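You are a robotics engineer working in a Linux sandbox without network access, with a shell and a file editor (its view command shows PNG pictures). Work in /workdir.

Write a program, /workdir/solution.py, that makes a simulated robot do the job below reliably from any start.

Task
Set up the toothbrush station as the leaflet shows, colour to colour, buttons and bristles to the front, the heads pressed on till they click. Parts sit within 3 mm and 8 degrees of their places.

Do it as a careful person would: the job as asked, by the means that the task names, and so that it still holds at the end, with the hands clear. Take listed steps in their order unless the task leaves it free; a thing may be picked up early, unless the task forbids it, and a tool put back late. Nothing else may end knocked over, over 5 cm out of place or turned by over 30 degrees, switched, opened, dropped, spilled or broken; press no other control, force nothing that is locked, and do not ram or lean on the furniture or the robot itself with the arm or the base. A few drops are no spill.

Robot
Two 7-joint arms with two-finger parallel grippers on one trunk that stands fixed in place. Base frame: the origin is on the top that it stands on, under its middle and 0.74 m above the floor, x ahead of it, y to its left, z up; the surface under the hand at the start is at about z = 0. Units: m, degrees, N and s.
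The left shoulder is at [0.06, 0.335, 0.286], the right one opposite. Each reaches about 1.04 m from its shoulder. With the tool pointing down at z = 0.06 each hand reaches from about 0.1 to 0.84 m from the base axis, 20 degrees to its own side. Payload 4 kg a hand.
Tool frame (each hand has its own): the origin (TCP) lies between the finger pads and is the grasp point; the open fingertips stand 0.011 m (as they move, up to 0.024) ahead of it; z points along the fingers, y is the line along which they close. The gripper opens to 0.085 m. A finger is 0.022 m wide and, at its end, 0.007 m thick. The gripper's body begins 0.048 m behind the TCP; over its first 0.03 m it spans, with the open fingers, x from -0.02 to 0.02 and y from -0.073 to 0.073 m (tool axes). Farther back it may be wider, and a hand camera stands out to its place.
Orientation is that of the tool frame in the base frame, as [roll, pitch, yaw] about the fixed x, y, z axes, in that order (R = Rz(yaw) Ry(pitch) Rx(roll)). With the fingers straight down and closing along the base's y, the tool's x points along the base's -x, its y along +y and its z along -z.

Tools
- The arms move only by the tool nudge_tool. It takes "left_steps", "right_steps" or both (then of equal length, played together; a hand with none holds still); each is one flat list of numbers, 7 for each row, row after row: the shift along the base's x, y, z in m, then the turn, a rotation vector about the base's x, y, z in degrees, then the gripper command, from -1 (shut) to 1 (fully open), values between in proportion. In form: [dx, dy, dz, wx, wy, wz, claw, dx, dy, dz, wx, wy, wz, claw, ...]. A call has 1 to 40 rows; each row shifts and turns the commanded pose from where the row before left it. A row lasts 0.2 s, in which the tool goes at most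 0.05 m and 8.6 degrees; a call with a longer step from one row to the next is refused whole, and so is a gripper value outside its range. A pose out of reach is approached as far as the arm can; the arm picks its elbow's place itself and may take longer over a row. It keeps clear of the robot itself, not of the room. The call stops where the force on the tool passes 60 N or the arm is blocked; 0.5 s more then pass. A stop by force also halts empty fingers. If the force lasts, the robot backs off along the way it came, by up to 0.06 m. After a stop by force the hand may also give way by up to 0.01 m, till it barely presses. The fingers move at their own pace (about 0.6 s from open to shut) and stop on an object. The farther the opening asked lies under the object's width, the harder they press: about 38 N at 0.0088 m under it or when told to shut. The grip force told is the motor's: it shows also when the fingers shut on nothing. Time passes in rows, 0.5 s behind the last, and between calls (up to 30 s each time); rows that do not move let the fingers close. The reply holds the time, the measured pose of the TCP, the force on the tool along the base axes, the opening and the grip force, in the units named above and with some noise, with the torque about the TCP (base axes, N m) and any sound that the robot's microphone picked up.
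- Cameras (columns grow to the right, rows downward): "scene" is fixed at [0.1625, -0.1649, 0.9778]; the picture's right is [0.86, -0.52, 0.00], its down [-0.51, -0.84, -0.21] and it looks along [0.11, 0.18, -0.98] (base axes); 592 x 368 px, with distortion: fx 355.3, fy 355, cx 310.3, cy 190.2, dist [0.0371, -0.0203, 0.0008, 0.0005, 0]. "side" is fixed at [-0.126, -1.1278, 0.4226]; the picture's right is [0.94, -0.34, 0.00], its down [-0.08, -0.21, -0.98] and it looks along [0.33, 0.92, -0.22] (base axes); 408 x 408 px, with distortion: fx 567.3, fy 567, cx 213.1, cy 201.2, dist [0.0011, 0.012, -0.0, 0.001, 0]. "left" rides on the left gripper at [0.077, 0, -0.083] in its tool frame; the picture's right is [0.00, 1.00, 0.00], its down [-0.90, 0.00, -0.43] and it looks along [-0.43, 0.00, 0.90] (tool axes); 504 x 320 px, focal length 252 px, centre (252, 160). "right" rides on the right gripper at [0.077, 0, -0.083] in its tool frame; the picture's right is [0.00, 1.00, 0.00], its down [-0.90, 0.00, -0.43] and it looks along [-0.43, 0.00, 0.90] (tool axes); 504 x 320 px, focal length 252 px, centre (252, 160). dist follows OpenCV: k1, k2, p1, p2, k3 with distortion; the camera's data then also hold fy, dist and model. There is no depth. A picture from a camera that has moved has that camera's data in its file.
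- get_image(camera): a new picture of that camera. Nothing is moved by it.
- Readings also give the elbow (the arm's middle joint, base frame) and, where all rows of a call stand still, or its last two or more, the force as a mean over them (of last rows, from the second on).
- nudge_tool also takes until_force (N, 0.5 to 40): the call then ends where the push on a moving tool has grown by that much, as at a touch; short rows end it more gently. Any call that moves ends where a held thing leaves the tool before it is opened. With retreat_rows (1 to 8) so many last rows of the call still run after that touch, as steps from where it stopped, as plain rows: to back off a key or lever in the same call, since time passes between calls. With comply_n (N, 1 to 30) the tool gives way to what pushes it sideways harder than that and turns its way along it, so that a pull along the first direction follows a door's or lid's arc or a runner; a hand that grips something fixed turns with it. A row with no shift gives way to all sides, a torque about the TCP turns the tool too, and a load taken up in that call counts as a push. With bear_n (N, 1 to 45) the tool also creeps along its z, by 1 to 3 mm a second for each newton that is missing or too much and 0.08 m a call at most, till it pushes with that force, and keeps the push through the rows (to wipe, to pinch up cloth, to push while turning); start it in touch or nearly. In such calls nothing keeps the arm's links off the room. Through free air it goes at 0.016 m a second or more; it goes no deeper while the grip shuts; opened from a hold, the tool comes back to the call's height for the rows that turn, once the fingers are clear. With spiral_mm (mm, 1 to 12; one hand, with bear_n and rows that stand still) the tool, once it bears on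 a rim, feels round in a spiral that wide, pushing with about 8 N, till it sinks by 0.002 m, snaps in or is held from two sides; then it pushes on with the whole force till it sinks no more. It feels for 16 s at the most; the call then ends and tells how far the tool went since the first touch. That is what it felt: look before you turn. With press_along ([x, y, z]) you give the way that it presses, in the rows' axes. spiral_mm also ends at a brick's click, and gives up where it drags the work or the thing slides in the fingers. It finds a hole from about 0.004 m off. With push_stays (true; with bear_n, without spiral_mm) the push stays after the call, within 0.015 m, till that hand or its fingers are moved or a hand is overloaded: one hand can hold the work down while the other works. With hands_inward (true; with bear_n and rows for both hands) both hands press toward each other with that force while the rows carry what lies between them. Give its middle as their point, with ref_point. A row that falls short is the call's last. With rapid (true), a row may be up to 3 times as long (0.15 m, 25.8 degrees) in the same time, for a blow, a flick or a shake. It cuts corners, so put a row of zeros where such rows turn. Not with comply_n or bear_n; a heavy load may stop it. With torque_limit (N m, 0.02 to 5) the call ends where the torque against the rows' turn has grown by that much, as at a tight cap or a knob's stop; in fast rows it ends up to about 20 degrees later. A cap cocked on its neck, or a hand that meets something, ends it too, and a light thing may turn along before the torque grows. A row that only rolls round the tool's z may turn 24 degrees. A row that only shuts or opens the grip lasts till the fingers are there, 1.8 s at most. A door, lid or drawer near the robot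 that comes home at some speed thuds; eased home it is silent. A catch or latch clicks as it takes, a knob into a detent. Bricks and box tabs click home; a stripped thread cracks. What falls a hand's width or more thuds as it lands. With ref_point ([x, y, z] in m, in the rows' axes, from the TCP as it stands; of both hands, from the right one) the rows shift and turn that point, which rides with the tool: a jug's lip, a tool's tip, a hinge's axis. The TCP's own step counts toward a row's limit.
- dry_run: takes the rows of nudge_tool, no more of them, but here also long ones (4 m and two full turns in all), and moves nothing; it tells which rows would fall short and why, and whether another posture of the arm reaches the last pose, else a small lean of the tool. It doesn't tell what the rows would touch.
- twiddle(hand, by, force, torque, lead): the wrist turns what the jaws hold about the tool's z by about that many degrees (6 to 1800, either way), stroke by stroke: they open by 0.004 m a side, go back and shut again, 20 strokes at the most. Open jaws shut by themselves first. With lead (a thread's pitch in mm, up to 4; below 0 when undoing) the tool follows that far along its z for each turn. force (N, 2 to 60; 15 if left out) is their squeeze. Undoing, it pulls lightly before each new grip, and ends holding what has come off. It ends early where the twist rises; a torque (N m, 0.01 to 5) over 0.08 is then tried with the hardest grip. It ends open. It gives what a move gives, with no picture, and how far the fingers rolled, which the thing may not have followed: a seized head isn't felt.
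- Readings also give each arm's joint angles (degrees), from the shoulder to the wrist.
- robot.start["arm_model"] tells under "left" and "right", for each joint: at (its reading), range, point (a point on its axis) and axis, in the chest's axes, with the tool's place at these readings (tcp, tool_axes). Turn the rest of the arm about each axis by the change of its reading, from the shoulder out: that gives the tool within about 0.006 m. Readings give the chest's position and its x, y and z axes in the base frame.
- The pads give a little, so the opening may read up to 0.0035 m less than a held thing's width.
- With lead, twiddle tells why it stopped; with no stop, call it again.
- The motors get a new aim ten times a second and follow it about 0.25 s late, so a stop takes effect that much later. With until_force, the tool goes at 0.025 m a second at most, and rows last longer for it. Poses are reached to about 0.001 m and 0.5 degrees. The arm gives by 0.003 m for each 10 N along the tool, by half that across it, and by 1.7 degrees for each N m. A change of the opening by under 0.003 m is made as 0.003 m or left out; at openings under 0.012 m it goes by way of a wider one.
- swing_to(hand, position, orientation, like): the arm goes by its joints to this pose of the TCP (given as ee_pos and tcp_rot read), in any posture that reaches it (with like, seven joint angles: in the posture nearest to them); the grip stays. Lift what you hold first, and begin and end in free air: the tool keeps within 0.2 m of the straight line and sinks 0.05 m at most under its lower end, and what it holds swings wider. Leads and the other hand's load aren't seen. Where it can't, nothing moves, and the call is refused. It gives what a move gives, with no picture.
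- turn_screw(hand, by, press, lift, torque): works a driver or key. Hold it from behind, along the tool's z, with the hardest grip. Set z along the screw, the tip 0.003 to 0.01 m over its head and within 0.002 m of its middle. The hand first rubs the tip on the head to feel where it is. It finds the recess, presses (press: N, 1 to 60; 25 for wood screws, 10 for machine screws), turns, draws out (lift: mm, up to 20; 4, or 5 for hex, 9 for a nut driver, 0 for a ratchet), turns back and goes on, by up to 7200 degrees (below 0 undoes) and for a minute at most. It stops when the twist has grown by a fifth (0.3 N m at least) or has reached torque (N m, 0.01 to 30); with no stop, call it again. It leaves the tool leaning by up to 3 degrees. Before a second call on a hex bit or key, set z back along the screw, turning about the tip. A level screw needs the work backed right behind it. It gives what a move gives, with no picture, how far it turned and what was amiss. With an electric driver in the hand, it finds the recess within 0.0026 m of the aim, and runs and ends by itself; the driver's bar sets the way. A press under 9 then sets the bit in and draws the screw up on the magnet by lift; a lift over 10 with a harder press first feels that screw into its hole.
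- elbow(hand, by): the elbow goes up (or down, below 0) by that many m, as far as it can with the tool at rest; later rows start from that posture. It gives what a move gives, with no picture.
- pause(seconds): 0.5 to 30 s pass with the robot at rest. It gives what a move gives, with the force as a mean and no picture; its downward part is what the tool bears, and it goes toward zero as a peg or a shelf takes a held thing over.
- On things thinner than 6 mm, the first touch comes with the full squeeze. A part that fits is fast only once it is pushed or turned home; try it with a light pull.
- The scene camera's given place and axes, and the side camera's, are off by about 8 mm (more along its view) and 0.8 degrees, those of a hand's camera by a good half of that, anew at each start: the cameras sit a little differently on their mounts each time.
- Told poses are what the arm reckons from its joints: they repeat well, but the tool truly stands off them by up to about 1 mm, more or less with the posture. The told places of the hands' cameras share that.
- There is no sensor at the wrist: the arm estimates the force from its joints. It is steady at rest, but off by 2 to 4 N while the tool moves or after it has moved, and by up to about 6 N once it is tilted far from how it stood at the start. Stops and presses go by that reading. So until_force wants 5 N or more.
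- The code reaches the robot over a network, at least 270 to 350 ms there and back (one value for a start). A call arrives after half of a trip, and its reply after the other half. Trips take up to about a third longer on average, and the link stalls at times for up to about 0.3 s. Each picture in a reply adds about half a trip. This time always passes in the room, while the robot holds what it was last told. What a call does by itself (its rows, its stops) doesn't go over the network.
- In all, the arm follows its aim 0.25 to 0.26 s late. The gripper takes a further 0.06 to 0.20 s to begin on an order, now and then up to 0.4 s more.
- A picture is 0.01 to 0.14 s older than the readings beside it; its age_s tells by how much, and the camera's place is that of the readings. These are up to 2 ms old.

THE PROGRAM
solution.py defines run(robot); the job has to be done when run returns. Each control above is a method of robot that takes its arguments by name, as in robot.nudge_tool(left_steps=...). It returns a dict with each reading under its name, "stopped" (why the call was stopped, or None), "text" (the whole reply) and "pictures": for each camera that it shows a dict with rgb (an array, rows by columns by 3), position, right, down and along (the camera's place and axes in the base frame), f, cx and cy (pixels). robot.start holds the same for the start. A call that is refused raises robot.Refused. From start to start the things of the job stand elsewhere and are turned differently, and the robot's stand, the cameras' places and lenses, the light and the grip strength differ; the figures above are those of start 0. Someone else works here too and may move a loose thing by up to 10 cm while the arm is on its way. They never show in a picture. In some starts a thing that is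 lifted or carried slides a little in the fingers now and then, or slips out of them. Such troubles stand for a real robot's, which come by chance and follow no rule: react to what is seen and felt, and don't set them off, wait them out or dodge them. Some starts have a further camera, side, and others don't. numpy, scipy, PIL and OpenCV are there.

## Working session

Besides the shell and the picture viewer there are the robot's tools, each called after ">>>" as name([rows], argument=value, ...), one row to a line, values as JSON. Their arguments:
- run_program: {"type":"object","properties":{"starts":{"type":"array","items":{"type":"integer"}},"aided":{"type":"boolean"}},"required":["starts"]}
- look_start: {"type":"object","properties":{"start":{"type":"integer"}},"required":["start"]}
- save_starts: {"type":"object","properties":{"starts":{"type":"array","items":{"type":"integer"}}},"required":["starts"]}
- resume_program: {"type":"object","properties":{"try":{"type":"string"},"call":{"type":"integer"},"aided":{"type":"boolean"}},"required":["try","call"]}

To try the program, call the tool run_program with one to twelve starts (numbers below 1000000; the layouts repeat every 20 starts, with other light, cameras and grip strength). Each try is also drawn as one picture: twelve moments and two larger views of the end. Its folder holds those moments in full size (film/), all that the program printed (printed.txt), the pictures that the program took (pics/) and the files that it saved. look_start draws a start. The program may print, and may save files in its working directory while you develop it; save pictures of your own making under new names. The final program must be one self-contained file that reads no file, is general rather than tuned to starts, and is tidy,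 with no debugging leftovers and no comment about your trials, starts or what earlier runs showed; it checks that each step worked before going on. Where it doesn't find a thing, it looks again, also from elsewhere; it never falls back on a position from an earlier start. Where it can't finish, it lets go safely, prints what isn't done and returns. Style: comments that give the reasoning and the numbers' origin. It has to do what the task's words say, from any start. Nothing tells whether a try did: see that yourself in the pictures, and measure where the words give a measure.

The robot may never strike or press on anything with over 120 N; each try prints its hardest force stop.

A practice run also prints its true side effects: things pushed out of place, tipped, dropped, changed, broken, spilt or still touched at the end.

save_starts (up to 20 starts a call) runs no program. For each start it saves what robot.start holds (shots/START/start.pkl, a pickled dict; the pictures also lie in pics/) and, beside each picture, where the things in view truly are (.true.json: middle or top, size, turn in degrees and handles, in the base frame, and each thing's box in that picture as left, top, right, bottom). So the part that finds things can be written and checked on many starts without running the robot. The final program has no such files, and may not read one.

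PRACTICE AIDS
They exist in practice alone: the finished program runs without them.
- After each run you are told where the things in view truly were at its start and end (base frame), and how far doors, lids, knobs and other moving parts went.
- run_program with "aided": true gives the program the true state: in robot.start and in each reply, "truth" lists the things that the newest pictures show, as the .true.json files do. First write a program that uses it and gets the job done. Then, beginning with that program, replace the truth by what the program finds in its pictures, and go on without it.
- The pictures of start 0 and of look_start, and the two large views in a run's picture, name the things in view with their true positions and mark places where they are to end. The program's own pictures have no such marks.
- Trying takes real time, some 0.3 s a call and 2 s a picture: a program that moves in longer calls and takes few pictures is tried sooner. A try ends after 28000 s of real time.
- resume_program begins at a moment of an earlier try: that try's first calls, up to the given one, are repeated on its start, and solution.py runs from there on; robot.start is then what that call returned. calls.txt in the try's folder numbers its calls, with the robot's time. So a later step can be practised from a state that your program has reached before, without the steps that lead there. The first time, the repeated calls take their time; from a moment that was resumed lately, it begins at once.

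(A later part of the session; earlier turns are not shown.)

```bash
cd /workdir; cat src/e_plan*
```

```text
# ---------------------------------------------------------------------------------------------
# Planning: routes, viewpoints and grasps
# ---------------------------------------------------------------------------------------------
class Room:
    """The scene as one hand meets it.  The other arm is parked beyond 0.26 m on its own side."""

    def __init__(self, scene, hand, without=()):
        self.hand, self.relief = hand, scene.relief(without)
        heights = self.relief.heights.copy()
        heights[:, self.relief.y * hand.side < -0.26] = TALL
        self.close, roomy = Relief(heights).widened(0.002), Relief(heights.copy())
        roomy.add_block(pillar(*hand.shoulder[:2], FOOT_ZONE, TALL))
        self.upper, self.near = roomy.widened(0.002), roomy.widened(0.006)
        self.wide = Relief(np.maximum(Relief(heights * (heights < TALL)).widened(0.012).heights, self.upper.heights))
        lost = any(part.pose is None for part in scene.parts if part not in without)
        self.crossing = Relief(np.maximum(self.wide.heights, 0.085 * lost))  # a lost timer may stand anywhere

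    def gap(self, poses, opening):
        """How far the gripper could sink from these poses.  The fingers may pass things at 2 mm, and
        their last 20 mm may enter the zone round the foot; the rest is less exactly known and keeps 6 mm."""
        points = finger_points(opening)
        tips = points[:, 2] > fingertip(opening) - 0.02
        return np.min([self.close.gap(poses, points[tips]), self.upper.gap(poses, points[~tips]),
                       self.near.gap(poses, BODY_POINTS) - 0.005], axis=0)

    def crowding(self, poses, opening):
        """A cost for poses that pass things more closely than they have to."""
        return (0.3 * (self.near.gap(poses, finger_points(opening)) < -0.002) +
                0.3 * (self.wide.gap(poses, BODY_POINTS) < 0.008))

    def route(self, hand, target):
        """Straight up, across by way of one point, and straight down; None if there is no such way.
        A load is carried low, so that it would not fall far."""
        points = np.vstack([finger_points(hand.jaws)[::3], BODY_POINTS] + ([] if hand.load is None else [hand.load]))
        start = hand.over(hand.pose, 0.008)
        a, b = hand.coordinates(start), hand.coordinates(target)
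        x, y, share = combinations(spaced(-0.15, 0.15, 0.05), spaced(-0.15, 0.15, 0.075), (0, 0.5, 1))
        detours = a + np.outer(share, b - a)
        detours[:, :2] = (a + b)[:2] / 2 + np.c_[x, y * max(1, abs(b - a)[1] / 0.3)]
        for vias in ([(a + b)[None] / 2] if hand.load is None else []) + [np.vstack([(a + b) / 2, detours])]:
            ways = np.concatenate([np.linspace(a, vias, 14, axis=1), np.linspace(vias, b, 14, axis=1)], axis=1)
            ways[..., 2] = 0
            poses = tool_pose(ways)
            lowest = (0.03 if hand.load is None else 0.01) - self.crossing.gap(poses, points).min(axis=1)
            length = np.linalg.norm(np.diff(ways[..., :2], axis=1), axis=2).sum(axis=1)
            for extra in (0, 0.06, 0.14):  # near its shoulder the arm reaches better when higher
                height = np.maximum(lowest, min(a[2], b[2])) + extra
                heights = np.linspace(np.maximum(a[2], height), np.maximum(b[2], height), 28, axis=1)
                strain = hand.strain(raised(poses, heights))[:, 1:].max(axis=1)
                cost = np.where((strain < 1.15) & (height < 0.45), length + 4 * height + 0.05 * strain, np.inf)
                best = cost.argmin()
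                if np.isfinite(cost[best]):
                    corners = [0, 27] if best == 0 else [0, 13, 27]
                    path = [*raised(poses[best, corners], heights[best, corners]), target]
                    return path if np.allclose(start[:2, 3], hand.pose[:2, 3]) else [start] + path
        return None

    def viewpoints(self, point, distance, spots, taken, front=None, floor=0.0):
        """Tool poses to look at a point from, the best first.  Good ones are close, see the spots at a
        slant, unhidden and against plain ground, and differ from the directions already taken."""
        far, lean, bearing, yaw = combinations((1, 1.2, 1.45), (0, 15, 30, 45), range(0, 360, 45), range(0, 360, 20))
        far, lean, bearing, yaw = (a[(lean > 0) | (bearing == 0)] for a in (far, lean, np.radians(bearing), yaw))
        poses = looking_at(point, far * distance, lean * np.cos(bearing), lean * np.sin(bearing), yaw)
        strain = self.hand.strain(poses)
        usable = (strain < 0.7) & (poses[:, 2, 3] > floor) & (poses[:, 0, 3] > 0.1)  # in front of the arm's foot
        points = np.vstack([finger_points(FULL_OPENING)[::3], finger_points(0.03)[::3], BODY_POINTS])
        usable[usable] = self.wide.gap(poses[usable], points) > 0.025
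        if not usable.any():
            return []
        poses = poses[usable]
        eyes = carry(poses, CAMERA_PLACE[None])
        rays = unit(eyes - spots)[:, :, None]
        before, behind = (spots[:, None] + rays * span[:, None]
                          for span in (spaced(0.012, 0.2, 0.004), spaced(-0.3, -0.02, 0.01)))
        hidden = (self.relief.height(before) > before[..., 2]).any(axis=2).mean(axis=1)
        busy = ((self.relief.height(behind) > behind[..., 2]) & (behind[..., 2] > 0.02)).any(axis=2).mean(axis=1)
        way = unit(eyes[:, 0] - point)
        slant = 45 if np.ptp(spots[:, 2]) > 0.04 else 30
        swing = abs(self.hand.coordinates(poses)[:, 5] - self.hand.coordinates(self.hand.pose)[5])
        cost = ((far - 1 + lean / 120 + 0.4 * strain)[usable] + 2 * hidden + 0.4 * busy + swing / 700 +
                ((angle_between(way, UP) - slant) / 30) ** 2)
        for other in taken:
            cost += 1.5 * ramp(-angle_between(way, other), -55, 0) / len(taken) ** 0.5
        if front is not None:
            cost += 0.8 * ramp(-way @ front, -0.5, 0)
        return poses[np.argsort(cost)[:12]]


SLIDE_DEPTH = 0.0025  # the arm gives so much under 8 N, with which a fingertip bears on a part to slide it


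class Move:
    """Take a part at pick, with the jaws opened so far, and put it down at rest.  grip is the tool's
    pose in the part's frame; stop is how far over rest the fingers make it stay."""

    def __init__(self, hand, part, hold, opening, pick, grip, cost):
        self.hand, self.part, self.hold, self.opening = hand, part, hold, opening
        self.pick, self.grip, self.cost = pick, grip, cost
        self.rest, self.stop, self.final = None, 0.0, False

    @property
    def load(self):
        return carry(np.linalg.inv(self.grip), self.part.skin[::7])

    @property
    def release(self):
        """The opening with which the fingers can rise past the whole part, a head's bristles included."""
        return round(2 * abs(self.load[:, 1]).max() + 0.009, 3)

    @property
    def hover(self):
        """How far over its rest the part is brought before it is lowered."""
        return self.part.entry + 0.02 if self.final else self.stop + 0.012


def repetition(poses, failures):
    """Tool poses like one that failed (to about 25 degrees and 30 mm) cost more, and like two are out."""
    alike = sum(np.exp(-np.sum((poses - pose)[:, :3] ** 2 * [2.5, 2.5, 2.5, 1000], axis=(1, 2))) for pose in failures)
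    return np.where(alike < 1.05, alike, np.inf)


class Planner:
    STEEPEST = 60  # lean of the tool beyond which its wrist comes too near the table

    def __init__(self, scene, hands, part):
        self.scene, self.part = scene, part
        self.rooms = {hand: Room(scene, hand, without=[part]) for hand in hands}

    def picks(self, hand, hold, final):
        """All ways for this hand to take the part by this hold."""
        part, room, tip = self.part, self.rooms[hand], fingertip(hold.width)
        tilts = [t for t in range(-180, 180, 5) if not final or part.reversible or abs(t) <= part.most_lean]
        azimuth, tilt, centre, bite, shift = combinations(hold.azimuths, tilts, hold.centres, part.bites, part.shifts)
        axes = hold.axes @ turn_z(azimuth) @ turn(np.outer(tilt, [0, 1, 0])) @ DOWN
        poses = part.pose @ frame(np.outer(centre, hold.axes[:, 2]), axes) @ frame(np.c_[shift, 0 * shift, bite - tip])
        cost = hold.cost + 20 * abs(shift) - bite
        usable = (lean_of(poses) <= self.STEEPEST) & (abs(poses[:, 2, 1]) < 0.55) & (room.hand.strain(poses) < 1)
        poses, cost = poses[usable], cost[usable]
        if len(poses) == 0:
            return []
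        crowded, shut, moves = Room(self.scene, hand), room.gap(poses, hold.width), []
        for play, extra in ((0.018, 0.0), (0.010, 0.5)):
            # The tool goes down as far as it can; what counts is how much the pads then cover.
            opening = min(round(hold.width + play, 4), FULL_OPENING)
            gap = np.minimum(shut, crowded.close.gap(poses, finger_points(opening)) + 0.0005)
            picks = raised(poses, np.clip(0.0012 - gap, 0, None))
            grips = np.linalg.inv(part.pose) @ picks
            x, y, z = np.moveaxis(carry(np.linalg.inv(grips), hold.line), -1, 0)
            between = (abs(x) < PAD_HALF_WIDTH - 0.002) & (abs(y) < 0.002) & (z > tip - PAD_LENGTH + 0.002)
            covered = 0.001 * np.sum(between & (z < tip - 0.0005), axis=1)
            # The tips have to reach well past the axis, or they would squeeze a round part out.
            usable = (covered >= 0.55 * part.grip) & np.any(between & (z < tip - 0.0035), axis=1)
            if part.keep_off is not None:
                x, _, z = np.moveaxis(carry(np.linalg.inv(grips), part.keep_off), -1, 0)
                usable &= ~np.any((abs(x) < PAD_HALF_WIDTH) & (z < tip), axis=1)
            usable[usable] = crowded.gap(picks[usable], opening) > 0
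            picks, grips = picks[usable], grips[usable]
            lever = np.linalg.norm((picks[:, :3, 3] + 0.015 * picks[:, :3, 2] - part.pose[:3, 3])[:, :2], axis=1)
            total = ((cost + 2 * np.clip(1 - covered / part.grip, 0, 1))[usable] + extra + 5 * lever +
                     self.effort(room, picks, opening))
            total += repetition(picks, part.bad_picks)
            moves += [Move(hand, part, hold, opening, pick, grip, price)
                      for pick, grip, price in zip(picks, grips, total) if np.isfinite(price)]
        return moves

    def effort(self, room, poses, opening):
        """The cost of working at these poses, which are reached and left vertically."""
        strain = np.maximum(room.hand.strain(poses), room.hand.strain(raised(poses, 0.05)))
        return np.where(strain < 1, (lean_of(poses) / 45) ** 2 + 0.5 * strain + room.crowding(poses, opening), np.inf)

    def put_costs(self, move, rests, final):
        """For each of these poses of the held part: the cost of putting it there, and how far over it
        the fingers stop."""
        room, poses = self.rooms[move.hand], rests @ move.grip
        cost, stop = np.full(len(poses), np.inf), np.zeros(len(poses))
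        steepest = self.part.most_lean + 0.5 if final else self.STEEPEST
        usable = (lean_of(poses) <= steepest) & (room.hand.strain(poses) < 1)
        if usable.any():
            poses = poses[usable]
            gap = np.minimum(room.gap(poses, move.release), room.close.gap(poses, finger_points(move.hold.width)))
            stop[usable] = np.clip(-gap, 0, None)
            swing = abs(move.hand.coordinates(poses)[:, 5] - move.hand.coordinates(move.pick)[5])
            cost[usable] = self.effort(room, raised(poses, stop[usable]), move.release) + swing / 600
        return np.where(stop <= self.part.slack + 0.0005, cost + 50 * stop, np.inf), stop

    def seats(self):
        part = self.part
        spin, flip = combinations(range(0, 360, 15) if part.round else [0], (0, 180) if part.reversible else [0])
        return self.scene.goal(part) @ frame([0, 0, 0], turn_z(spin) @ turn(np.outer(flip, [1, 0, 0])))

    def free_rests(self, axes):
        """Poses on free spots of the board with these axes, turned about the vertical, and a cost for
        being far away, or near other things or the edge."""
        scene, part = self.scene, self.part
        room = scene.relief(without=[part]).clearance(BOARD_TOP - 0.001, BOARD_TOP + 0.001)
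        x, y, yaw = combinations(spaced(-0.1, 0.1, 0.025), spaced(-0.3, 0.3, 0.025), range(0, 360, 30))
        rests = scene.board @ frame(np.c_[x, y, 0 * x + BOARD_TOP + part.underside(axes)], turn_z(yaw) @ axes)
        space = room.height(carry(rests, part.hull[::2])).min(axis=1)
        cost = 1.5 * ramp(-space, -0.05, -0.012) + 2.5 * np.linalg.norm(rests[:, :2, 3] - part.pose[:2, 3], axis=1)
        if axes[2, 2] < 0.5 and not part.reversible:  # to stand it up, a hand has to lean in from its top's side
            lean = 45 * unit(np.cross(UP, rests[:, :3, 2]))[:, :2]
            yaw = np.degrees(np.arctan2(-lean[:, 0], lean[:, 1]))
            poses = tool_pose([np.c_[rests[:, :3, 3], lean, yaw + half] for half in (0, 180)])
            cost += 2 * np.min([hand.strain(poses) for hand in self.rooms], axis=(0, 1)).clip(0, 1)
        best = np.argsort(np.where(space > 0.012, cost, np.inf))[:min(1000, np.sum(space > 0.012))]
        return rests[best], cost[best]

    def direct(self, active):
        """The cheapest move that takes the part to its seat, or None."""
        moves = [move for hand in self.rooms for hold in self.part.holds if hold.final
                 for move in self.picks(hand, hold, True)]
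        seats, best, least = self.seats(), None, np.inf
        for move in moves:
            move.cost += 0.15 * (move.hand is not active)
        for move in sorted(moves, key=lambda move: move.cost)[:400]:
            if move.cost >= least:
                break
            cost, stop = self.put_costs(move, seats, True)
            i = cost.argmin()
            if move.cost + cost[i] < least:
                best, least = move, move.cost + cost[i]
                move.cost, move.rest, move.stop, move.final = least, seats[i], stop[i], True
        return best

    def aside(self, moves, lying):
        """Moves that stand the part up, or lay it down, on a free spot; the cheapest first."""
        part, options = self.part, []
        if lying:
            axis, lack = upright_turn(part.pose[:3, 2]), 90 - angle_between(part.pose[:3, 2], UP)
            ways = [turn(unit(axis + 1e-9) * lack * (abs(lack) > 10)) @ part.pose[:3, :3]]
        else:
            ways = [np.eye(3)] + [turn([180, 0, 0])] * part.reversible
        for axes in ways:
            rests, crowding = self.free_rests(axes)
            leans = [lean_of(axes @ move.grip[:3, :3]) for move in moves]
            order = np.argsort([move.cost + (lean / 45) ** 2 for move, lean in zip(moves, leans)])
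            unlike = {}  # of grips with the same attitude only the cheapest
            for i in order:
                if leans[i] <= self.STEEPEST:
                    unlike.setdefault((moves[i].hand, *moves[i].grip[:3, :3].round(2).ravel()), moves[i])
            for move in list(unlike.values())[:16]:
                cost, stop = self.put_costs(move, rests, False)
                options += [(move.cost + price, move, rest, height)
                            for price, rest, height in zip(cost + crowding, rests, stop) if np.isfinite(price)]
        return sorted(options, key=lambda option: option[0])

    def way_out(self, move):
        """Where the hand can put down what it holds, as it now hangs: (pose, stop) or (None, None)."""
        rests, crowding = self.free_rests(self.part.pose[:3, :3])
        cost, stop = self.put_costs(move, rests, False)
        best = np.argmin(cost + crowding) if np.isfinite(cost).any() else None
        return (None, None) if best is None else (rests[best], stop[best])

    def plan(self, active, depth=3):
        """The next move toward the seat: there at once, else upright onto a free spot, else laid out
        where it can be taken better.  The latter two only if there is a way on from there: a direct one
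        or, at full depth, one by way of standing up."""
        move, part = self.direct(active), self.part
        if move or depth == 0:
            return move
        moves = [move for hand in self.rooms for hold in part.holds for move in self.picks(hand, hold, False)]
        start = part.pose
        for lying, onward_depth in ((False, 0), (True, 0), (True, 1))[:depth]:
            tried, options = [start], []
            for cost, move, rest, stop in self.aside(moves, lying) if moves else []:
                if len(tried) > 10 or len(options) > 2 * (depth == 3):
                    break
                apart = min(np.sum((rest - other) ** 2 * [1, 1, 1, 300]) for other in tried)  # 1: 60 mm or 40 degrees
                if apart > 0.5 * len(tried):  # ever farther afield
                    tried.append(rest)
                    part.pose = rest
                    onward = self.plan(move.hand, onward_depth)
                    part.pose = start
                    options += [(cost + onward.cost, move, rest, stop)] if onward else []
            if options:  # a costly way on is one that a small error in putting down would bar
                cost, move, rest, stop = min(options, key=lambda option: option[0])
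                move.cost, move.rest, move.stop = cost, rest, stop
                return move
        return None

    def next_move(self, active):
        """A planned move for which the loaded hand also has a route; None if there is none."""
        part = self.part
        if part.round:  # its azimuths are to count from jaws that are level, and square to the board's edges
            level = self.scene.board[:3, 1] if abs(part.pose[2, 2]) > 0.95 else np.cross(UP, part.pose[:3, 2])
            x, y = level @ part.pose[:3, :2]
            part.pose = part.pose @ frame([0, 0, 0], turn_z(np.degrees(np.arctan2(-x, y))))
        for _ in range(5):
            move = self.plan(active)
            if move is None:
                break
            loaded = copy(move.hand)
            loaded.pose, loaded.jaws, loaded.load = move.pick, move.hold.width, move.load
            if self.rooms[move.hand].route(loaded, loaded.over(move.rest @ move.grip, move.hover)):
                return move
            part.bad_picks += [move.pick] * 2
        return None

    def touches(self, hand, opening):
        """Tool poses with one fingertip on top of the part, where a hold would take it, and their costs."""
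        part, room, points = self.part, self.rooms[hand], finger_points(opening)
        centres = sorted({centre for hold in part.holds for centre in hold.centres})
        lean, bearing, yaw, finger, centre = combinations((0, 20, 40), np.radians(range(0, 360, 45)),
                                                          range(0, 360, 30), (-1, 1), centres)
        poses = tool_pose(np.c_[carry(part.pose, np.outer(centre, UP)),
                                lean * np.cos(bearing), lean * np.sin(bearing), yaw])
        downhill = np.clip(-10 * poses[:, 2, :2], -1, 1)  # the lowest edge or corner of its end does the work
        tips = np.c_[downhill * [PAD_HALF_WIDTH - 0.002, 0.002], np.full(len(poses), fingertip(opening))]
        tips[:, 1] += finger * (opening / 2 + 0.0035)
        alone = Relief()
        alone.add_points(carry(part.pose, part.skin))
        poses = poses @ frame(-tips)
        poses = raised(poses, -alone.widened(0.002).gap(poses, points))
        usable = ((lean > 0) | (bearing == 0)) & (hand.strain(poses) < 1)
        usable[usable] = room.gap(poses[usable], opening) > SLIDE_DEPTH
        poses = poses[usable]
        if len(poses) == 0:
            return poses, np.zeros(0)
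        return poses, self.effort(room, poses, opening) + 10 * abs(centre[usable]) + 2 * repetition(poses, part.slides)

    def slide(self):
        """A part that leaves the fingers no room is drawn into the open with a fingertip: away from
        anything higher than its ground, and farther from what is tall.  Returns the hand, its opening
        and its poses at the touch and at the end, or None."""
        part, relief = self.part, self.scene.relief(without=[self.part])
        heights = carry(part.pose, part.hull)[:, 2]
        lengths = spaced(0.005, 0.09, 0.005)
        shifts = frame(turn_z(np.arange(0, 360, 15))[:, None, :, 0] * lengths[:, None])  # by direction and length
        places = carry(shifts @ part.pose, part.hull)
        cost = 4 * lengths + 2 * np.min([hand.strain(shifts @ frame(part.pose[:3, 3], DOWN)) for hand in self.rooms], 0)
        for height, enough in ((heights.min() + 0.003, 0.04), (0.06, 0.08)):
            cost += 3 * ramp(-relief.clearance(-1, height).height(places).min(axis=-1), -enough, 0)
        lean = Relief(cv2.erode(relief.heights, np.ones((3, 3))))  # it may touch things now, and graze them
        blocked = np.logical_or.accumulate(lean.gap(shifts @ part.pose, part.skin[::3]) < -0.002, axis=1)
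        cost[blocked | (lengths < 0.018) | (np.ptp(heights) > 0.06)] = np.inf  # what stands would only topple
        best, least = None, np.inf
        for (hand, room), opening in product(self.rooms.items(), (0.0, 0.06)):
            poses, prices = self.touches(hand, opening)
            for i in np.argsort(prices)[:40]:
                ways = shifts @ poses[i]
                open_ = np.logical_or.accumulate((prices[i] + cost < least)[:, ::-1], axis=1)[:, ::-1]
                if open_.any():
                    open_[open_] = (room.gap(ways[open_], opening) > SLIDE_DEPTH) & (hand.strain(ways[open_]) < 1)
                    total = np.where(np.logical_and.accumulate(open_, axis=1), prices[i] + cost, np.inf)
                    if total.min() < least:
                        best, least = (hand, opening, poses[i], ways.reshape(-1, 4, 4)[total.argmin()]), total.min()
        return best
```

```bash
cd /workdir; cat src/f_job*
```

```text
# ---------------------------------------------------------------------------------------------
# The job
# ---------------------------------------------------------------------------------------------
class Setback(Exception):
    """A step did not work.  The part is looked for anew and tried again."""


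class Missed(Setback):
    """The fingers closed on nothing."""


class Job:
    MOST_TRIES = 12  # for each part; it takes two to four if nothing goes wrong

    def __init__(self, robot):
        self.hands = [Hand(robot, 'left'), Hand(robot, 'right')]
        self.scene = Scene()
        self.active = None  # the one hand that is away from its park

    # ----- getting about -----
    def use(self, hand):
        if hand is not self.active or (hand.load is None and hand.wound_up()):
            self.park()
        self.active = hand

    def park(self):
        hand = self.active
        if hand is not None:
            path = [hand.park] if self.scene.station is None else Room(self.scene, hand).route(hand, hand.park)
            if path is None or not hand.move(*path) or hand.wound_up():
                hand.swing_to_park()
        self.active = None

    def travel(self, hand, target, without=()):
        self.use(hand)
        path = Room(self.scene, hand, without).route(hand, target)
        return path is not None and hand.move(*path)

    def back_off(self, part):
        """Straight up, until the fingers are over the part, or over anything if it is lost."""
        hand = self.active
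        top = 0.2 if part.pose is None else carry(part.pose, part.hull)[:, 2].max()
        lowest = carry(hand.pose, finger_points(hand.jaws))[:, 2].min()
        hand.move(hand.over(hand.pose, max(0.0, top + 0.015 - lowest)), step=0.02)

    # ----- looking -----
    def calibrate(self, hand, guess, turns):
        """Seen from four sides, the station's frames tell its place and the camera's mount apart."""
        self.use(hand)
        bearing = np.degrees(np.arctan2(*(guess[:2] - hand.shoulder[:2])[::-1]))
        views = []
        for shift, distance, twist in zip((0.07, 0, -0.07, 0), (0.27, 0.29, 0.30, 0.29), turns):
            point = [guess[0], guess[1] + shift * hand.side, STATION_TOP]
            hand.move(looking_at(point, distance, yaw=180 + bearing + twist * hand.side))
            views.append(hand.picture())
        matches = [match_station(view, guess, 0.024, 0.001, (-4, -2, 0, 2, 4)) for view in views]
        good = [(view, station) for view, (score, station) in zip(views, matches) if score > 0.5]
        if len(good) < 3:
            return None, views
        hand.white = np.median([station_white(*pair) for pair in good], axis=0)
        station, count = fit_station(*zip(*good), calibrate=True)
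        return station if count > 150 else None, views  # of 108 edge points in each picture

    def survey(self, hand, x=0.25, lean=-15):
        """Two pictures from over all things, which together show this hand's half of the table."""
        self.use(hand)
        views = []
        for y in (0.28, 0.05):
            hand.move(looking_at([x, y * hand.side, 0], 0.43, lean_y=lean))
            views.append(hand.picture())
        return views

    def get_bearings(self):
        """Find the station, calibrate both cameras on it and find the parts; False without a station."""
        views, stations = [], []
        for hand in self.hands:
            hand.swing_to_park()
        for hand in self.hands[::-1]:
            for x, lean, turns in ((0.25, -15, (135, 45, -45, -135)), (0.35, -25, (110, 20, -70, -140)),
                                   (0.2, 0, (140, 70, -20, -110))):
                overview = self.survey(hand, x, lean)
                guess = stations[0] if stations else max(
                    (match_station(view, np.array([0.3, 0, 0]), 0.2, 0.004, range(-30, 31, 6)) for view in overview),
                    key=lambda match: match[0])[1]
                station, close = self.calibrate(hand, guess, turns)
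                if station is not None:
                    break
            else:
                return False
            stations.append(station)
            views += overview + close[::2]
            self.scene.set_station(np.mean(stations, axis=0))
            self.hands[0].wall = self.scene.wall
        for part in self.scene.parts:
            part.pose = Finder(self.scene, part, views).search()
            if part.stand is not None and part.pose is not None and part.pose[2, 2] > 0.95:
                self.scene.stands.append(part.stand + part.pose[:3, 3] * [1, 1, 0])
        return True

    def look(self, point, distance, taken, part=None):
        """Two pictures of a point, from other directions than those taken (which it adds to).  They are
        to show the part; without one they are taken from over all things, known or not."""
        spots, front, floor = point[None], None, 0.21
        if part is not None:
            spots = carry(part.pose, np.outer(spaced(-0.5, 0.9, 0.3), UP) * part.hull[:, 2].max())
            front, floor = None if part.round else -part.pose[:3, 0], 0.0
        first = self.active if self.active and abs(point[1]) < 0.16 else self.hands[int(point[1] < 0)]
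        views = []
        for hand in sorted(self.hands, key=lambda hand: hand is not first):
            for _ in range(2 - len(views)):
                room = Room(self.scene, hand, [part])
                seeing = room.viewpoints(point, distance, spots, taken, None if views else front, floor)
                if any(self.travel(hand, pose) for pose in seeing[:4]):
                    hand.set_jaws(FULL_OPENING)
                    views.append(hand.picture())
                    taken.append(unit(views[-1].eye - point))
        return views

    def look_closely(self, part, taken):
        """The part's pose in two close pictures of where it is thought to be, else None."""
        part.last_seen = part.pose[:3, 3]
        part.views = self.look(part.last_seen, 0.19 + 0.7 * part.hull[:, 2].max(), taken, part)
        return Finder(self.scene, part, part.views).find(part.pose) if part.views else None

    def notice_changes(self, views, but):
        """Other parts may have been moved; they are in the way where they are now."""
        for part in self.scene.parts:
            if part is not but and not part.done and not part.on_shaft:
                finder = Finder(self.scene, part, views)
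                if part.pose is None or finder.gone(part.pose):
                    found = finder.search()
                    if found is not None and finder.rate(found[None])[2][0] > 1.3:  # it shows in both
                        part.pose = found

    def search(self, part, around):
        """Look for a lost part in ever wider circles, from over all things."""
        x, y = self.scene.station[:2]
        grid = [(x + dx, y + dy) for dx in (-0.08, 0.1, -0.17) for dy in (0.2, 0, -0.2, 0.4, -0.4)]
        taken = []
        for number, place in enumerate([around[:2]] * 2 + sorted(grid, key=lambda p: np.linalg.norm(p - around[:2]))):
            views = self.look(np.r_[place, 0.02], 0.33, taken if number < 2 else [])
            pose = Finder(self.scene, part, views).search() if views else None
            if pose is not None:
                return pose
        return None

    def locate(self, part):
        """Bring the part's pose up to date; False if it is nowhere to be seen."""
        taken = []
        for _ in range(5):
            if part.pose is None:
                part.pose, taken = self.search(part, part.last_seen), []
            if part.pose is None:
                return False
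            part.pose = self.look_closely(part, taken)
            self.notice_changes(part.views, but=part)
            centred = part.pose is not None and np.linalg.norm(part.pose[:3, 3] - part.last_seen) < 0.03
            if centred and len(part.views) > 1:
                return True
        return False

    def follow_station(self, view, hole=False, enough=25):
        """Measure the station again, with this hand in this posture: its errors then cancel.  It takes
        enough edge points, of the frames or also of the timer's hole."""
        scene, solids = self.scene, self.scene.solids()
        score, guess = match_station(view, scene.station, 0.006, 0.001, (-2, 0, 2), solids)
        if score < 0.25:  # mostly hidden, or no longer there
            guess = scene.station
            far_score, far_guess = match_station(view, guess, 0.11, 0.003, range(-20, 21, 4), solids)
            if far_score > max(0.4, 2 * score):
                guess = match_station(view, far_guess, 0.004, 0.001, (-2, 0, 2), solids)[1]
        station, count = fit_station([view], [guess], False, solids, hole)
        if count >= enough:
            scene.set_station(station)

    def review(self):
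        """Look the station over: it may have been shifted, and what stood in it may be gone."""
        views = self.look(np.r_[self.scene.station[:2], 0.06], 0.36, [])
        for view in views:
            self.follow_station(view, enough=45)  # from twice as far, each point tells less
        for part in self.scene.parts:
            if part.done and part.socketed:
                part.done = not Finder(self.scene, part, views).gone(self.scene.goal(part))
            elif part.done and not part.rests_on.done:
                part.done, part.on_shaft = False, True

    # ----- judging -----
    def offset(self, part, pose):
        return np.linalg.inv(self.scene.goal(part)) @ pose

    def on_its_axis(self, part, pose):
        offset = self.offset(part, pose)
        return np.linalg.norm(offset[:2, 3]) < SEAT_REACH and abs(offset[2, 3]) < 0.014 and offset[2, 2] > 0.98

    def in_place(self, part):
        """Socket, hole and shaft centre a part and a socket squares it, so what is left to see is that
        it is all the way down (to half a head's click) and faces the front."""
        offset = self.offset(part, part.pose)
        down, facing = offset[2, 3] < Head.proud / 2, part.round or offset[0, 0] > 0.93
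        return self.on_its_axis(part, part.pose) and down and facing

    # ----- handling -----
    def grasp(self, part, move):
        hand = move.hand
        self.use(hand)
        hand.set_jaws(move.opening)
        lowest = carry(move.pick, finger_points(move.opening))[:, 2].min()
        height = carry(part.pose, part.hull)[:, 2].max() + 0.02 - lowest
        arrived = self.travel(hand, hand.over(move.pick, height))
        if arrived and hand.wound_up():  # once more by way of the park: with a load it can't unwind
            arrived = self.travel(hand, hand.over(move.pick, height))
        if not arrived:
            part.bad_picks.append(move.pick)
            raise Setback('the hand did not get over it')
        if not part.on_shaft:  # the last look is by the hand that takes it, as late as can be
            view = hand.picture()
            if Finder(self.scene, part, [view]).gone(part.pose, 0.3):
                part.bad_picks.append(move.pick)
                raise Setback('it is no longer where it was')
            pose = Finder(self.scene, part, part.views + [view] * 2).refine(part.pose, SHIFTED, rounds=6)
            part.pose, move.pick = pose, frame(pose[:3, 3] - part.pose[:3, 3]) @ move.pick
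        touched = hand.feel(move.pick, 8, step=0.004)
        if touched and hand.miss(move.pick) < 0.003:  # the fingertips are on the ground
            move.pick = raised(move.pick, hand.pose[2, 3] - move.pick[2, 3] + 0.001)
        elif touched:
            part.bad_picks.append(move.pick)
            raise Setback('the fingers met something on the way down')
        if not hand.trim(move.pick):
            part.bad_picks.append(move.pick)
            raise Setback('the arm fell short')
        hand.set_jaws(move.hold.width - 0.01)  # 9 mm under the width gives the full squeeze
        held = hand.holding()
        if not held or abs(hand.opening - move.hold.width) > (0.003 if move.final else 0.006):
            hand.set_jaws(move.opening)
            part.bad_picks.append(move.pick)
            raise Setback('it sat wrongly between the fingers') if held else Missed('the fingers closed on nothing')
        # The pads centre and square the part; in their plane it stays as it lay.
        error = np.linalg.inv(move.grip) @ np.linalg.inv(part.pose) @ hand.pose
        roll = Rotation.from_matrix(error[:3, :3]).as_rotvec(degrees=True)
        move.grip = move.grip @ frame(error[:3, 3] * [1, 0, 1], turn(roll * [0, 1, 0]))
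        hand.load, hand.clicked = move.load, False

    def check_hold(self, part, move):
        """Keep the held part's pose up to date; a Setback if it has left the fingers."""
        hand = move.hand
        part.pose = hand.pose @ np.linalg.inv(move.grip)
        part.last_seen = part.pose[:3, 3]
        if not hand.holding():
            over_seat = np.linalg.norm(self.offset(part, part.pose)[:2, 3]) < 0.012
            part.pose = raised(self.scene.goal(part), part.proud) if over_seat else None
            part.on_shaft, hand.load = over_seat and not part.socketed, None
            hand.set_jaws(move.release)
            raise Setback('it slipped out of the fingers')

    def release(self, part, move):
        part.pose = move.hand.pose @ np.linalg.inv(move.grip)
        move.hand.load = None
        move.hand.set_jaws(move.release)
        self.back_off(part)

    def carry_over(self, part, move):
        arrived = self.travel(move.hand, move.hand.over(move.rest @ move.grip, move.hover), without=[part])
        self.check_hold(part, move)
        return arrived

    def set_down(self, part, move):
        """Onto a free spot, until it is borne."""
        if self.carry_over(part, move):
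            move.hand.feel(raised(move.rest @ move.grip, -0.008), 6, step=0.0015)
            self.check_hold(part, move)
            self.release(part, move)
            return True
        return False

    def put_away(self, part, move, start):
        """Get rid of a part that can't go on: onto a free spot, else back, else just down."""
        rest, stop = Planner(self.scene, [move.hand], part).way_out(move)
        move.final = False
        for move.rest, move.stop in ([] if rest is None else [(rest, stop)]) + [(start, 0.0)]:
            if self.set_down(part, move):
                return
        move.hand.feel(raised(move.hand.pose, -0.3), 6, step=0.004)
        self.release(part, move)

    def aim(self, part, move):
        """Hold the part just over its seat, as the station is seen from there; False if it can't be."""
        hand, scene = move.hand, self.scene
        for _ in range(3):
            if not self.carry_over(part, move):
                return False
            before, relative = move.rest, np.linalg.inv(scene.frame) @ move.rest
            self.follow_station(hand.picture(), hole=part is scene.timer)
            move.rest = scene.frame @ relative
            if np.linalg.norm(move.rest[:3, 3] - before[:3, 3]) < 0.005:
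                lower_end = np.linalg.inv(move.rest @ move.grip) @ raised(move.rest, -part.underside(move.rest))[:, 3]
                hand.trim(raised(move.rest @ move.grip, part.entry + 0.005), lower_end[:3])
                self.check_hold(part, move)
                return True
        return False

    def insert(self, part, move):
        """Lower the part past the socket's rim or the shaft's tip; False if it would not go.  A spiral
        may drag the station or a handle along, so the way in is first felt for by dabs round the aim.
        There is about 1 mm of play."""
        if not self.aim(part, move):
            return False
        hand, aimed = move.hand, move.rest
        rim = (aimed @ move.grip)[2, 3] + (part.entry + max(move.stop, part.proud)) / 2  # a higher touch is on the rim
        for shift in [np.zeros(3), *0.0017 * turn_z(np.arange(0, 360, 60))[:, 0]]:
            move.rest = frame(shift) @ aimed
            if shift.any():
                hand.move(raised(hand.pose, 0.004), raised(move.rest @ move.grip, part.entry + 0.004))
            touched = hand.feel(raised(move.rest @ move.grip, -0.009), 7)
            self.check_hold(part, move)
            if not touched or hand.pose[2, 3] < rim:
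                return touched
        hand.nudge([hand.pose] * 2, bear_n=10, spiral_mm=8, press_along=[0, 0, -1])
        self.check_hold(part, move)
        return hand.pose[2, 3] < rim

    def press(self, part, move):
        """Press a head till it clicks.  That takes up to 45 N, under which the arm gives by up to 30 mm."""
        hand, under = move.hand, raised(move.rest @ move.grip, -0.035)
        if not hand.clicked and not hand.feel(under, 38):  # without a stop the push would stay on
            hand.nudge([frame(hand.pose[:3, 3] - under[:3, 3]) @ hand.pose])
        if not hand.clicked and hand.holding():
            hand.nudge([hand.pose] * 10, bear_n=45, press_along=[0, 0, -1])
        part.pressed = True

    def finish(self, part, move):
        """Let go of a part in its seat.  A ring that was held on its shaft is captive, and a head that
        clicked is home.  The rest get a look."""
        if isinstance(part, Head):
            self.press(part, move)
        self.release(part, move)
        part.pose = self.scene.goal(part)
        part.done = isinstance(part, Ring) or (isinstance(part, Head) and move.hand.clicked)
        part.on_shaft = not part.socketed

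    def bring(self, part):
        """Take a part to its seat, or a step on the way there."""
        move, start = Planner(self.scene, self.hands, part).next_move(self.active), part.pose
        if move is None:
            part.tries, part.bad_picks = part.tries + 2, []
            raise Setback('there is no room for the fingers')
        self.grasp(part, move)
        if not (self.insert if move.final else self.set_down)(part, move):
            part.bad_picks.append(move.pick)
            self.put_away(part, move, start)
            self.review()
            raise Setback('it did not get there')
        if move.final:
            self.finish(part, move)

    def try_shaft(self, part):
        """A ring hardly shows on a handle of its colour, nor a white head over the station, but the
        fingers feel them.  A head is never lifted from there, for it may take the handle along."""
        goal = self.scene.goal(part)
        part.pose = raised(goal, part.proud)
        seen = self.look_closely(part, []) if isinstance(part, Head) else None
        if seen is not None and self.on_its_axis(part, seen):
            yaw = np.degrees(np.arctan2(seen[1, 0], seen[0, 0]))
            part.pose = frame(np.r_[goal[:2, 3], seen[2, 3]], turn_z(yaw))
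            part.done = part.pressed and self.in_place(part)
        if not part.done:
            move = Planner(self.scene, self.hands, part).direct(self.active)
            if move is None:
                part.bad_picks = []
                raise Setback('there is no room for the fingers')
            try:
                self.grasp(part, move)
            except Missed:
                part.pose, part.on_shaft, part.pressed, part.last_seen = None, False, False, goal[:3, 3]
                raise
            if not part.round:  # bristles to the front
                move.hand.move(raised(move.rest @ move.grip, part.pose[2, 3] - goal[2, 3]))
            self.finish(part, move)

    def advance(self, part):
        """One look at a part and, unless it is in its place, one move."""
        if not part.on_shaft:
            if not self.locate(part):
                part.tries += 3  # the search has been long
                part.on_shaft = not part.socketed
                raise Setback('it was not to be seen')
            part.done = part.socketed and self.in_place(part)
            part.on_shaft = not part.socketed and self.on_its_axis(part, part.pose)
        if part.on_shaft:
            self.try_shaft(part)
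        elif not part.done:
            self.bring(part)

    def next_part(self):
        """The first in the leaflet's order that can be worked on, or None."""
        return next((part for part in self.scene.parts if not part.done and part.tries < self.MOST_TRIES
                     and (part.socketed or part.rests_on.done)), None)

    def run(self):
        """Returns what is not done."""
        if not self.get_bearings():
            return ['the station was not found']
        while self.next_part():
            for part in iter(self.next_part, None):
                part.tries += 1
                try:
                    self.advance(part)
                except Setback as setback:
                    print(f'{part.name}: {setback}')
                    if self.active is not None:
                        self.back_off(part)
            self.review()
        return [part.name for part in self.scene.parts if not part.done]


def run(robot):
    job = Job(robot)
    missing = job.run()
    job.park()
    print('Not done: ' + ', '.join(missing) if missing else 'The station is set up.')
```

```bash
cd /workdir; cat dev/dbg.py; cat dev/t70.py; cat dev/t71.py; cat dev/p2.sh; cat dev/ed.py; ls runs | tail -8; cat dev/lg.sh dev/odd.sh
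```

```text
# ======================= development wrapper (never in the final file) =======================
import pickle, time, traceback
CFG = {}
#CFG#
_log = open('log.txt', 'w', buffering=1); _T = {}; _S = dict(n=0, clock=0, pics=0, t0=time.time()); _keep = []
def _f(a, k=1e3, d=1): return '[' + ' '.join(f'{v:.{d}f}' for v in np.ravel(a) * k) + ']'
def L(*a): print(f"{_S['n']}|{_S['clock']:.0f}s", *a, file=_log)
_USUAL = ('force on the tool changed by as much',)
_K = {}
def _moved(truth):
    rep = _S.get('rep')
    for t in truth:
        c = np.array(t.get('centre', t.get('top', [0, 0, 0]))); old = _K.setdefault(t['name'], [])
        d = min([np.linalg.norm(c - o) for o in old], default=0)
        if d > .002 or not old: old.append(c)
        if d > .002 and rep and min(np.linalg.norm(c[:2] - rep[h + '_ee_pos'][:2]) for h in ('left', 'right')) > .0 and not (_S.get('held') and _S['held'] in t['name']): L('  ~moved', t['name'], _f(c, 1e3, 0), f"by {d * 1e3:.0f} t{t.get('tilt')}")
class _Robot:
    def __init__(s, r): s.r, s.start, s.Refused = r, r.start, r.Refused; _T['t'] = r.start.get('truth', []); _moved(_T['t'])
    def __getattr__(s, name):
        def call(**k):
            try: rep = getattr(s.r, name)(**k)
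            except s.r.Refused as e: L('!! REFUSED', name, e); raise
            _S['n'] += 1; _S['clock'] = rep.get('clock', _S['clock']) or _S['clock']; _S['pics'] += name == 'get_image'
            if rep.get('truth'): _T['t'] = rep['truth']; _moved(rep['truth'])
            if _S['clock'] > CFG.get('limit', 1700): raise RuntimeError('time limit')
            txt = rep.get('text', '')
            odd = [l for l in txt.splitlines() if any(w in l for w in ('leant', 'blocked', 'heard', 'out of reach', 'left the tool', 'spiral', 'felt', 'sank', 'short', 'itself'))]
            if rep.get('stopped') and not any(u in rep['stopped'] for u in _USUAL): odd.append('STOP ' + rep['stopped'])
            if odd and name != 'elbow': L('!' if 'heard: snap' not in odd[0] else ' ', name, ' / '.join(dict.fromkeys(odd))[:260])
            if 'left_elbow' in rep and name != 'get_image':
                _S['elbow'] = max(_S.get('elbow', 0), rep['left_elbow'][1]); _S['rep'] = rep
            if name == 'elbow': _S['el'] = _S.get('el', 0) + 1
            if CFG.get('verbose') and name != 'get_image':
                h = k.get('hand') or ('left' if 'left_steps' in k else 'right')
                L('   ', name, h[0], _f(rep[h + '_ee_pos'], 1e3, 0), _f(rep[h + '_joint angles'], 1, 0), _f(rep[h + '_force'], 1, 0))
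            return rep
        return call
def _truth(part, pose):
    n = 'sonic brush head' if isinstance(part, Head) else 'sand timer' if isinstance(part, Timer) else part.name.replace(' ', ' brush ')
    ts = [t for t in _T['t'] if t['name'] == n]
    if pose is None or not ts: return ''
    c = pose[:3, 3] - pose[:3, 0] * .0035 * isinstance(part, Head)
    t = min(ts, key=lambda t: np.linalg.norm(t['centre'] - c))
    return f" err{_f(c - t['centre'])} true t{t['tilt']} y{t['yaw']}"
def _p(part, pose=None):
    pose = part.pose if pose is None else pose
    if pose is None: return 'None'
    return f"{_f(pose[:3, 3], 1e3, 0)} t{angle_between(pose[:3, 2], UP):.0f}" + ('' if part.round else f" y{np.degrees(np.arctan2(pose[1, 0], pose[0, 0])):.0f}") + _truth(part, pose)
def _nm(p): return p.name.replace('head for the ', 'HEAD ')
def _wrap(cls, name, after=None, before=None):
    old = getattr(cls, name)
    def new(s, *a, **k):
        if before: before(s, *a, **k)
        r = old(s, *a, **k)
        if after: after(s, r, *a, **k)
        return r
    setattr(cls, name, new)
def _find(s, r, starts):
    q = s.rate(r[None], .002) if r is not None else None
    L('find', _nm(s.part), s.views[0].hand.name[0], _p(s.part, r) if r is not None else 'None', f'c{q[1][0]:.2f} v{q[2][0]:.1f}' if q else '')
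def _plan(s, m, active, depth=3):
    if depth == 3:
        if m is None: L('! plan None')
        else: L('plan', f"{m.hand.name[0]} hold{s.part.holds.index(m.hold)} {'final' if m.final else 'ASIDE ' + _f(m.rest[:3, 3], 1e3, 0) + ' t%.0f' % angle_between(m.rest[:3, 2], UP)} lean {lean_of(m.pick):.0f}>{lean_of(m.rest @ m.grip):.0f} yaw {m.hand.coordinates(m.pick)[5]:.0f} cost {getattr(m, 'total', m.cost):.1f} stop {m.stop * 1e3:.0f}")
def _load0(s, view, **k):
    if 'cur' not in _S: return
    part, move = _S['cur']
    if CFG.get('keep'): _keep.append(dict(kind='load', part=part.name, view=_pack(view), grip=move.grip.copy(), truth=_T['t'], station=s.scene.station.copy(), poses=[p.pose for p in s.scene.parts], stands=s.scene.stands, board=s.scene.board))
def _pack(v): return dict(rgb=v.raw, told=v.told, tool=v.tool, opening=v.opening, focal=v.focal, centre=v.centre, mount=v.hand.mount, white=v.hand.white, hand=v.hand.name)
def _load(s, r, view, **k):
    part, move = _S.get('cur', (None, None))
    if part is None or move.hand.load is None: L('station', _f(s.scene.station[:2]), f'{s.scene.station[2]:.1f}')
    else: L('load', _p(part, move.hand.pose @ np.linalg.inv(move.grip)), 'S', _f(s.scene.station[:2]), f'{s.scene.station[2]:.1f}')
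def _ins(s, r, part, move): L('insert' if r else '! insert FAILED', 'off', _f(move.hand.pose[:3, 3] - (move.rest @ move.grip)[:3, 3]), 'F', _f(_S['rep'][move.hand.name + '_force'], 1, 0))
def _prs(s, r, part, move): L('press', 'off', _f(move.hand.pose[:3, 3] - (move.rest @ move.grip)[:3, 3]), 'F', _f(_S['rep'][move.hand.name + '_force'], 1, 0))
def _bear(s, r):
    L('bearings', r, s.scene.station, *[_f(h.mount) + _f(h.white, 1, 0) for h in s.hands])
    for p in s.scene.parts: L('  first', _nm(p), _p(p))
def _fnd0(s, starts):
    if CFG.get('keep'): _keep.append(dict(kind='find', part=s.part.name, views=[_pack(v) for v in s.views], starts=[starts], truth=_T['t'], station=_S['job'].scene.station.copy(), poses=[p.pose for p in _S['job'].scene.parts], stands=_S['job'].scene.stands, board=_S['job'].scene.board))
_wrap(View, '__init__', lambda s, r, hand, pic: setattr(s, 'raw', np.asarray(pic['rgb'])))
_wrap(Finder, 'find', _find, _fnd0); _wrap(Planner, 'plan', _plan); _wrap(Job, 'follow_station', _load, _load0); _wrap(Job, 'insert', _ins, lambda s, part, move: _S.update(cur=(part, move))); _wrap(Job, 'press', _prs)
_wrap(Job, 'get_bearings', _bear); _wrap(Job, '__init__', lambda s, r, robot: _S.update(job=s))
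_wrap(Job, 'grasp', lambda s, r, part, move: L('grasp', f'w{move.hand.opening * 1e3:.1f} F{move.hand.squeeze:.0f}', _p(part)))
_wrap(Job, 'grasp', lambda s, r, part, move: _S.update(held='head' if isinstance(part, Head) else 'timer' if isinstance(part, Timer) else part.name.replace(' ', ' brush ')))
_wrap(Job, 'search', lambda s, r, part, around: L('! search', _nm(part), _p(part, r) if r is not None else None))
_wrap(Job, 'try_shaft', lambda s, r, part: L('! try_shaft', _nm(part), part.done), lambda s, part: L('! try_shaft begins', _nm(part)))
_wrap(Job, 'review', lambda s, r: L('review', ''.join('01'[bool(p.done)] for p in s.scene.parts)))
_wrap(Room, 'route', lambda s, r, hand, target: r is None and L('! no route', s.hand.name, _f(s.hand.coordinates(hand.pose), 1, 2), _f(s.hand.coordinates(target), 1, 2)))
_wrap(Hand, 'move', lambda s, r, *path, **k: r or L('! move failed', s.name, _f(s.coordinates(s.pose), 1, 2), _f(s.coordinates(path[-1]), 1, 2), _f(_S['rep'][s.name + '_joint angles'], 1, 0)))
_wrap(Hand, 'tuck_elbow', lambda s, r: L('! tuck', f'{_S["e0"] - s.wall:.3f} > {s.elbow[1] - s.wall:.3f}', s.stopped or ''), lambda s: _S.update(e0=s.elbow[1]))
_wrap(Hand, 'swing_to_park', None, lambda s: _S['n'] > 6 and L('! unwind', s.name, _f(s.joints, 1, 0)))
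_wrap(Setback, '__init__', lambda s, r, why: L('! SETBACK', why))
def _chg0(s, views, but): _S['poses'] = [p.pose for p in s.scene.parts]
def _chg(s, r, views, but):
    for p, q in zip(s.scene.parts, _S['poses']):
        if p.pose is not q and (q is None or np.linalg.norm(p.pose[:3, 3] - q[:3, 3]) > .004): L('! changed', _nm(p), _p(p), 'was', None if q is None else _f(q[:3, 3], 1e3, 0))
_wrap(Job, 'notice_changes', _chg, _chg0)
if CFG.get('drops'):  # own test drops: {part name: share of the way}, by opening the jaws once
    _old_carry = Job.carry_over
    def _carry(s, part, move):
        todo = CFG['drops']; key = next((k for k in todo if k in _nm(part) and (('HEAD' in k) == isinstance(part, Head))), None)
        if key:
            share = todo.pop(key); hand = move.hand; path = Room(s.scene, hand, [part]).route(hand, raised(move.rest @ move.grip, move.hover))
            if share < 0: share = np.random.default_rng(int(abs(hand.mount[0]) * 1e9)+len(todo)).uniform(0, 1)
            q = np.array([hand.coordinates(p) for p in [hand.pose] + path]); d = np.r_[0, np.cumsum(np.linalg.norm(np.diff(q[:, :3], axis=0), axis=1))]
            at = tool_pose([np.interp(share * d[-1], d, c) for c in q.T])
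            hand.move(*[p for p, x in zip(path, d[1:]) if x < share * d[-1]], at); j = hand.jaws; hand.set_jaws(move.release + .004); hand.nudge([hand.pose] * 4)
            L('! TEST DROP', _nm(part), f'{share:.2f}', _f(hand.pose[:3, 3], 1e3, 0)); s.check_hold(part, move)
        return _old_carry(s, part, move)
    Job.carry_over = _carry
if CFG.get('standup'):  # drop heads (or other parts) on purpose and stand them up again
    def _probe(s):
        s.get_bearings(); rng = np.random.default_rng(int(abs(s.hands[0].mount[0]) * 1e9)); kinds = CFG.get('kinds', ['heads'])
        for k in range(CFG['standup']):
            group = getattr(s.scene, kinds[k % len(kinds)]); part = group[k % 3] if isinstance(group, list) else group; part.bad_picks = []
            try:
                if not s.locate(part): L('! PROBE lost'); continue
                if part.pose[2, 2] > .9:
                    pl = Planner(s.scene, s.hands, part); move = pl.direct(s.active); s.grasp(part, move); hand = move.hand
                    for _ in range(20):
                        t = hand.pose.copy(); t[:3, 3] = [s.scene.station[0] + rng.uniform(-.06, .04), s.scene.station[1] + rng.uniform(.1, .28) * np.sign(part.pose[1, 3] - s.scene.station[1]), .2 + .05 * isinstance(part, Handle)]
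                        t = t @ frame([0, 0, 0], turn([rng.uniform(-14, 14), rng.uniform(-14, 14), 0]))
                        if s.travel(hand, t, [part]): break
                    hand.set_jaws(.04); hand.nudge([hand.pose] * 4); L('! TEST DROP', _nm(part), _f(hand.pose[:3, 3], 1e3, 0)); s.check_hold(part, move)
            except Setback: s.back_off(part)
            for n in range(5):
                try:
                    if not s.locate(part): L('! PROBE lost'); break
                    if part.pose[2, 2] > .9: L('! PROBE upright after', n); break
                    s.bring(part)
                except Setback: s.back_off(part)
        return []
    Job.run = _probe
_run = run
def run(robot):
    try: _run(_Robot(robot))
    except Exception: L('!! CRASH', traceback.format_exc()); print('CRASH')
    j = _S['job']
    L('end', f"pics {_S['pics']} elbows {_S.get('el')} max elbow y-wall {_S['elbow'] - (j.scene.wall or 0):.3f} real {time.time() - _S['t0']:.0f}s cpu {time.process_time():.0f}")
    if _keep: pickle.dump(_keep, open('keep.pkl', 'wb'))
exec(open("/workdir/dev/t69.py").read().split("\nif __name__")[0])
R=pickle.load(open('/workdir/dev/stuck.pkl','rb')); ims=[]; ids=[int(a) for a in sys.argv[2:]] or range(len(R))
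for i in list(ids)[int(sys.argv[1])::2]:
    x=R[i]; sc,H,p=setup(x['n'],x['k'],x['pose']); txt=[]; extra=[]; t0=time.time(); ts=0
    for j in range(3):
        t0=time.time(); s=Planner(sc,H,p).slide(); ts=max(ts,time.time()-t0)
        if s is None: txt.append('NOSLIDE'); break
        h,o,a,b=s; d=b[:3,3]-a[:3,3]; txt.append(f'{h.name[0]} o{o*1e3:.0f} lean{lean_of(a):.0f} {np.linalg.norm(d)*1e3:.0f}mm')
        if j==0: f=finger_points(o); f=f[f[:,2]>fingertip(o)-.008]; extra.append((carry(a,f),(0,255,0)))
        p.pose=frame(d)@p.pose; p.pose=raised(p.pose,-sc.ground().gap(p.pose,p.hull)); extra.append((carry(p.pose,p.skin[::5]),(255,128,0))); p.bad_picks=[]
        m=Planner(sc,H,p).next_move(H[0])
        if m: txt.append('OK'); break
    p.pose=x['pose']; ims.append((i,tile(sc,p,extra,txt=f"{i} {len(txt)-1} {txt[-1]}")))
    print(i,x['k'],f'{ts:.0f}s',' | '.join(txt),flush=True)
pickle.dump(ims,open(f'/tmp/ims{sys.argv[1]}.pkl','wb'))
exec(open("/workdir/dev/t69.py").read().split("\nif __name__")[0])
montage([im for i,im in sorted(sum([pickle.load(open(f'/tmp/ims{s}.pkl','rb')) for s in (0,1)],[]),key=lambda a:a[0])])
#!/bin/bash
# run a script twice in parallel with 0 / 1 as first argument
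cd /workdir; s=$1; shift
(OMP_NUM_THREADS=1 python3 dev/$s 0 "$@" > /tmp/a0 2>&1 & OMP_NUM_THREADS=1 python3 dev/$s 1 "$@" > /tmp/a1 2>&1; wait); cat /tmp/a0 /tmp/a1
def sub(f,*pairs):
    f='/workdir/src/'+f if '/' not in f else f; s=open(f).read()
    for a,b in zip(pairs[::2],pairs[1::2]):
        assert s.count(a)==1,(s.count(a),a[:80]); s=s.replace(a,b)
    open(f,'w').write(s)
def span(f,a,b,new):
    f='/workdir/src/'+f if '/' not in f else f; s=open(f).read(); i=s.index(a); j=s.index(b,i) if b else len(s)
    open(f,'w').write(s[:i]+new+s[j:])
047_start1133
047_start1134
047_start1136
047_start1138
048_start1110
048_start1119
048_start1120
048_start1133
#!/bin/bash
# lg.sh run from-regex lines
grep -v '  first' /workdir/runs/$1/log.txt | sed -n "/${2:-.}/,\$p" | sed -E 's/ \/ STOP.*//; s/; the commanded pose is now the measured one//; s/stopped in row [0-9]+ \((left|right) hand\): //; s/out of reach, approached as far as the arm can/OOR/; s/ handle//; s/ true / T/' | awk '{k=$2 $3 $4; if (k==p && $3=="no") next; p=k; print}' | cut -c1-${4:-170} | head -${3:-40}
#!/bin/bash
# odd.sh RUN... : only the unusual lines
for r in "$@"; do echo "== $r"; /workdir/dev/lg.sh $r bearings 2000 ${W:-150} | awk '/press off/{skip=0} {print}' | grep '!\|~\|s end\|ASIDE' | grep -v '~moved [a-z]* brush\( ring\)\? .* by [2-5] t[0-3]$' | head -${N:-25}; done
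```

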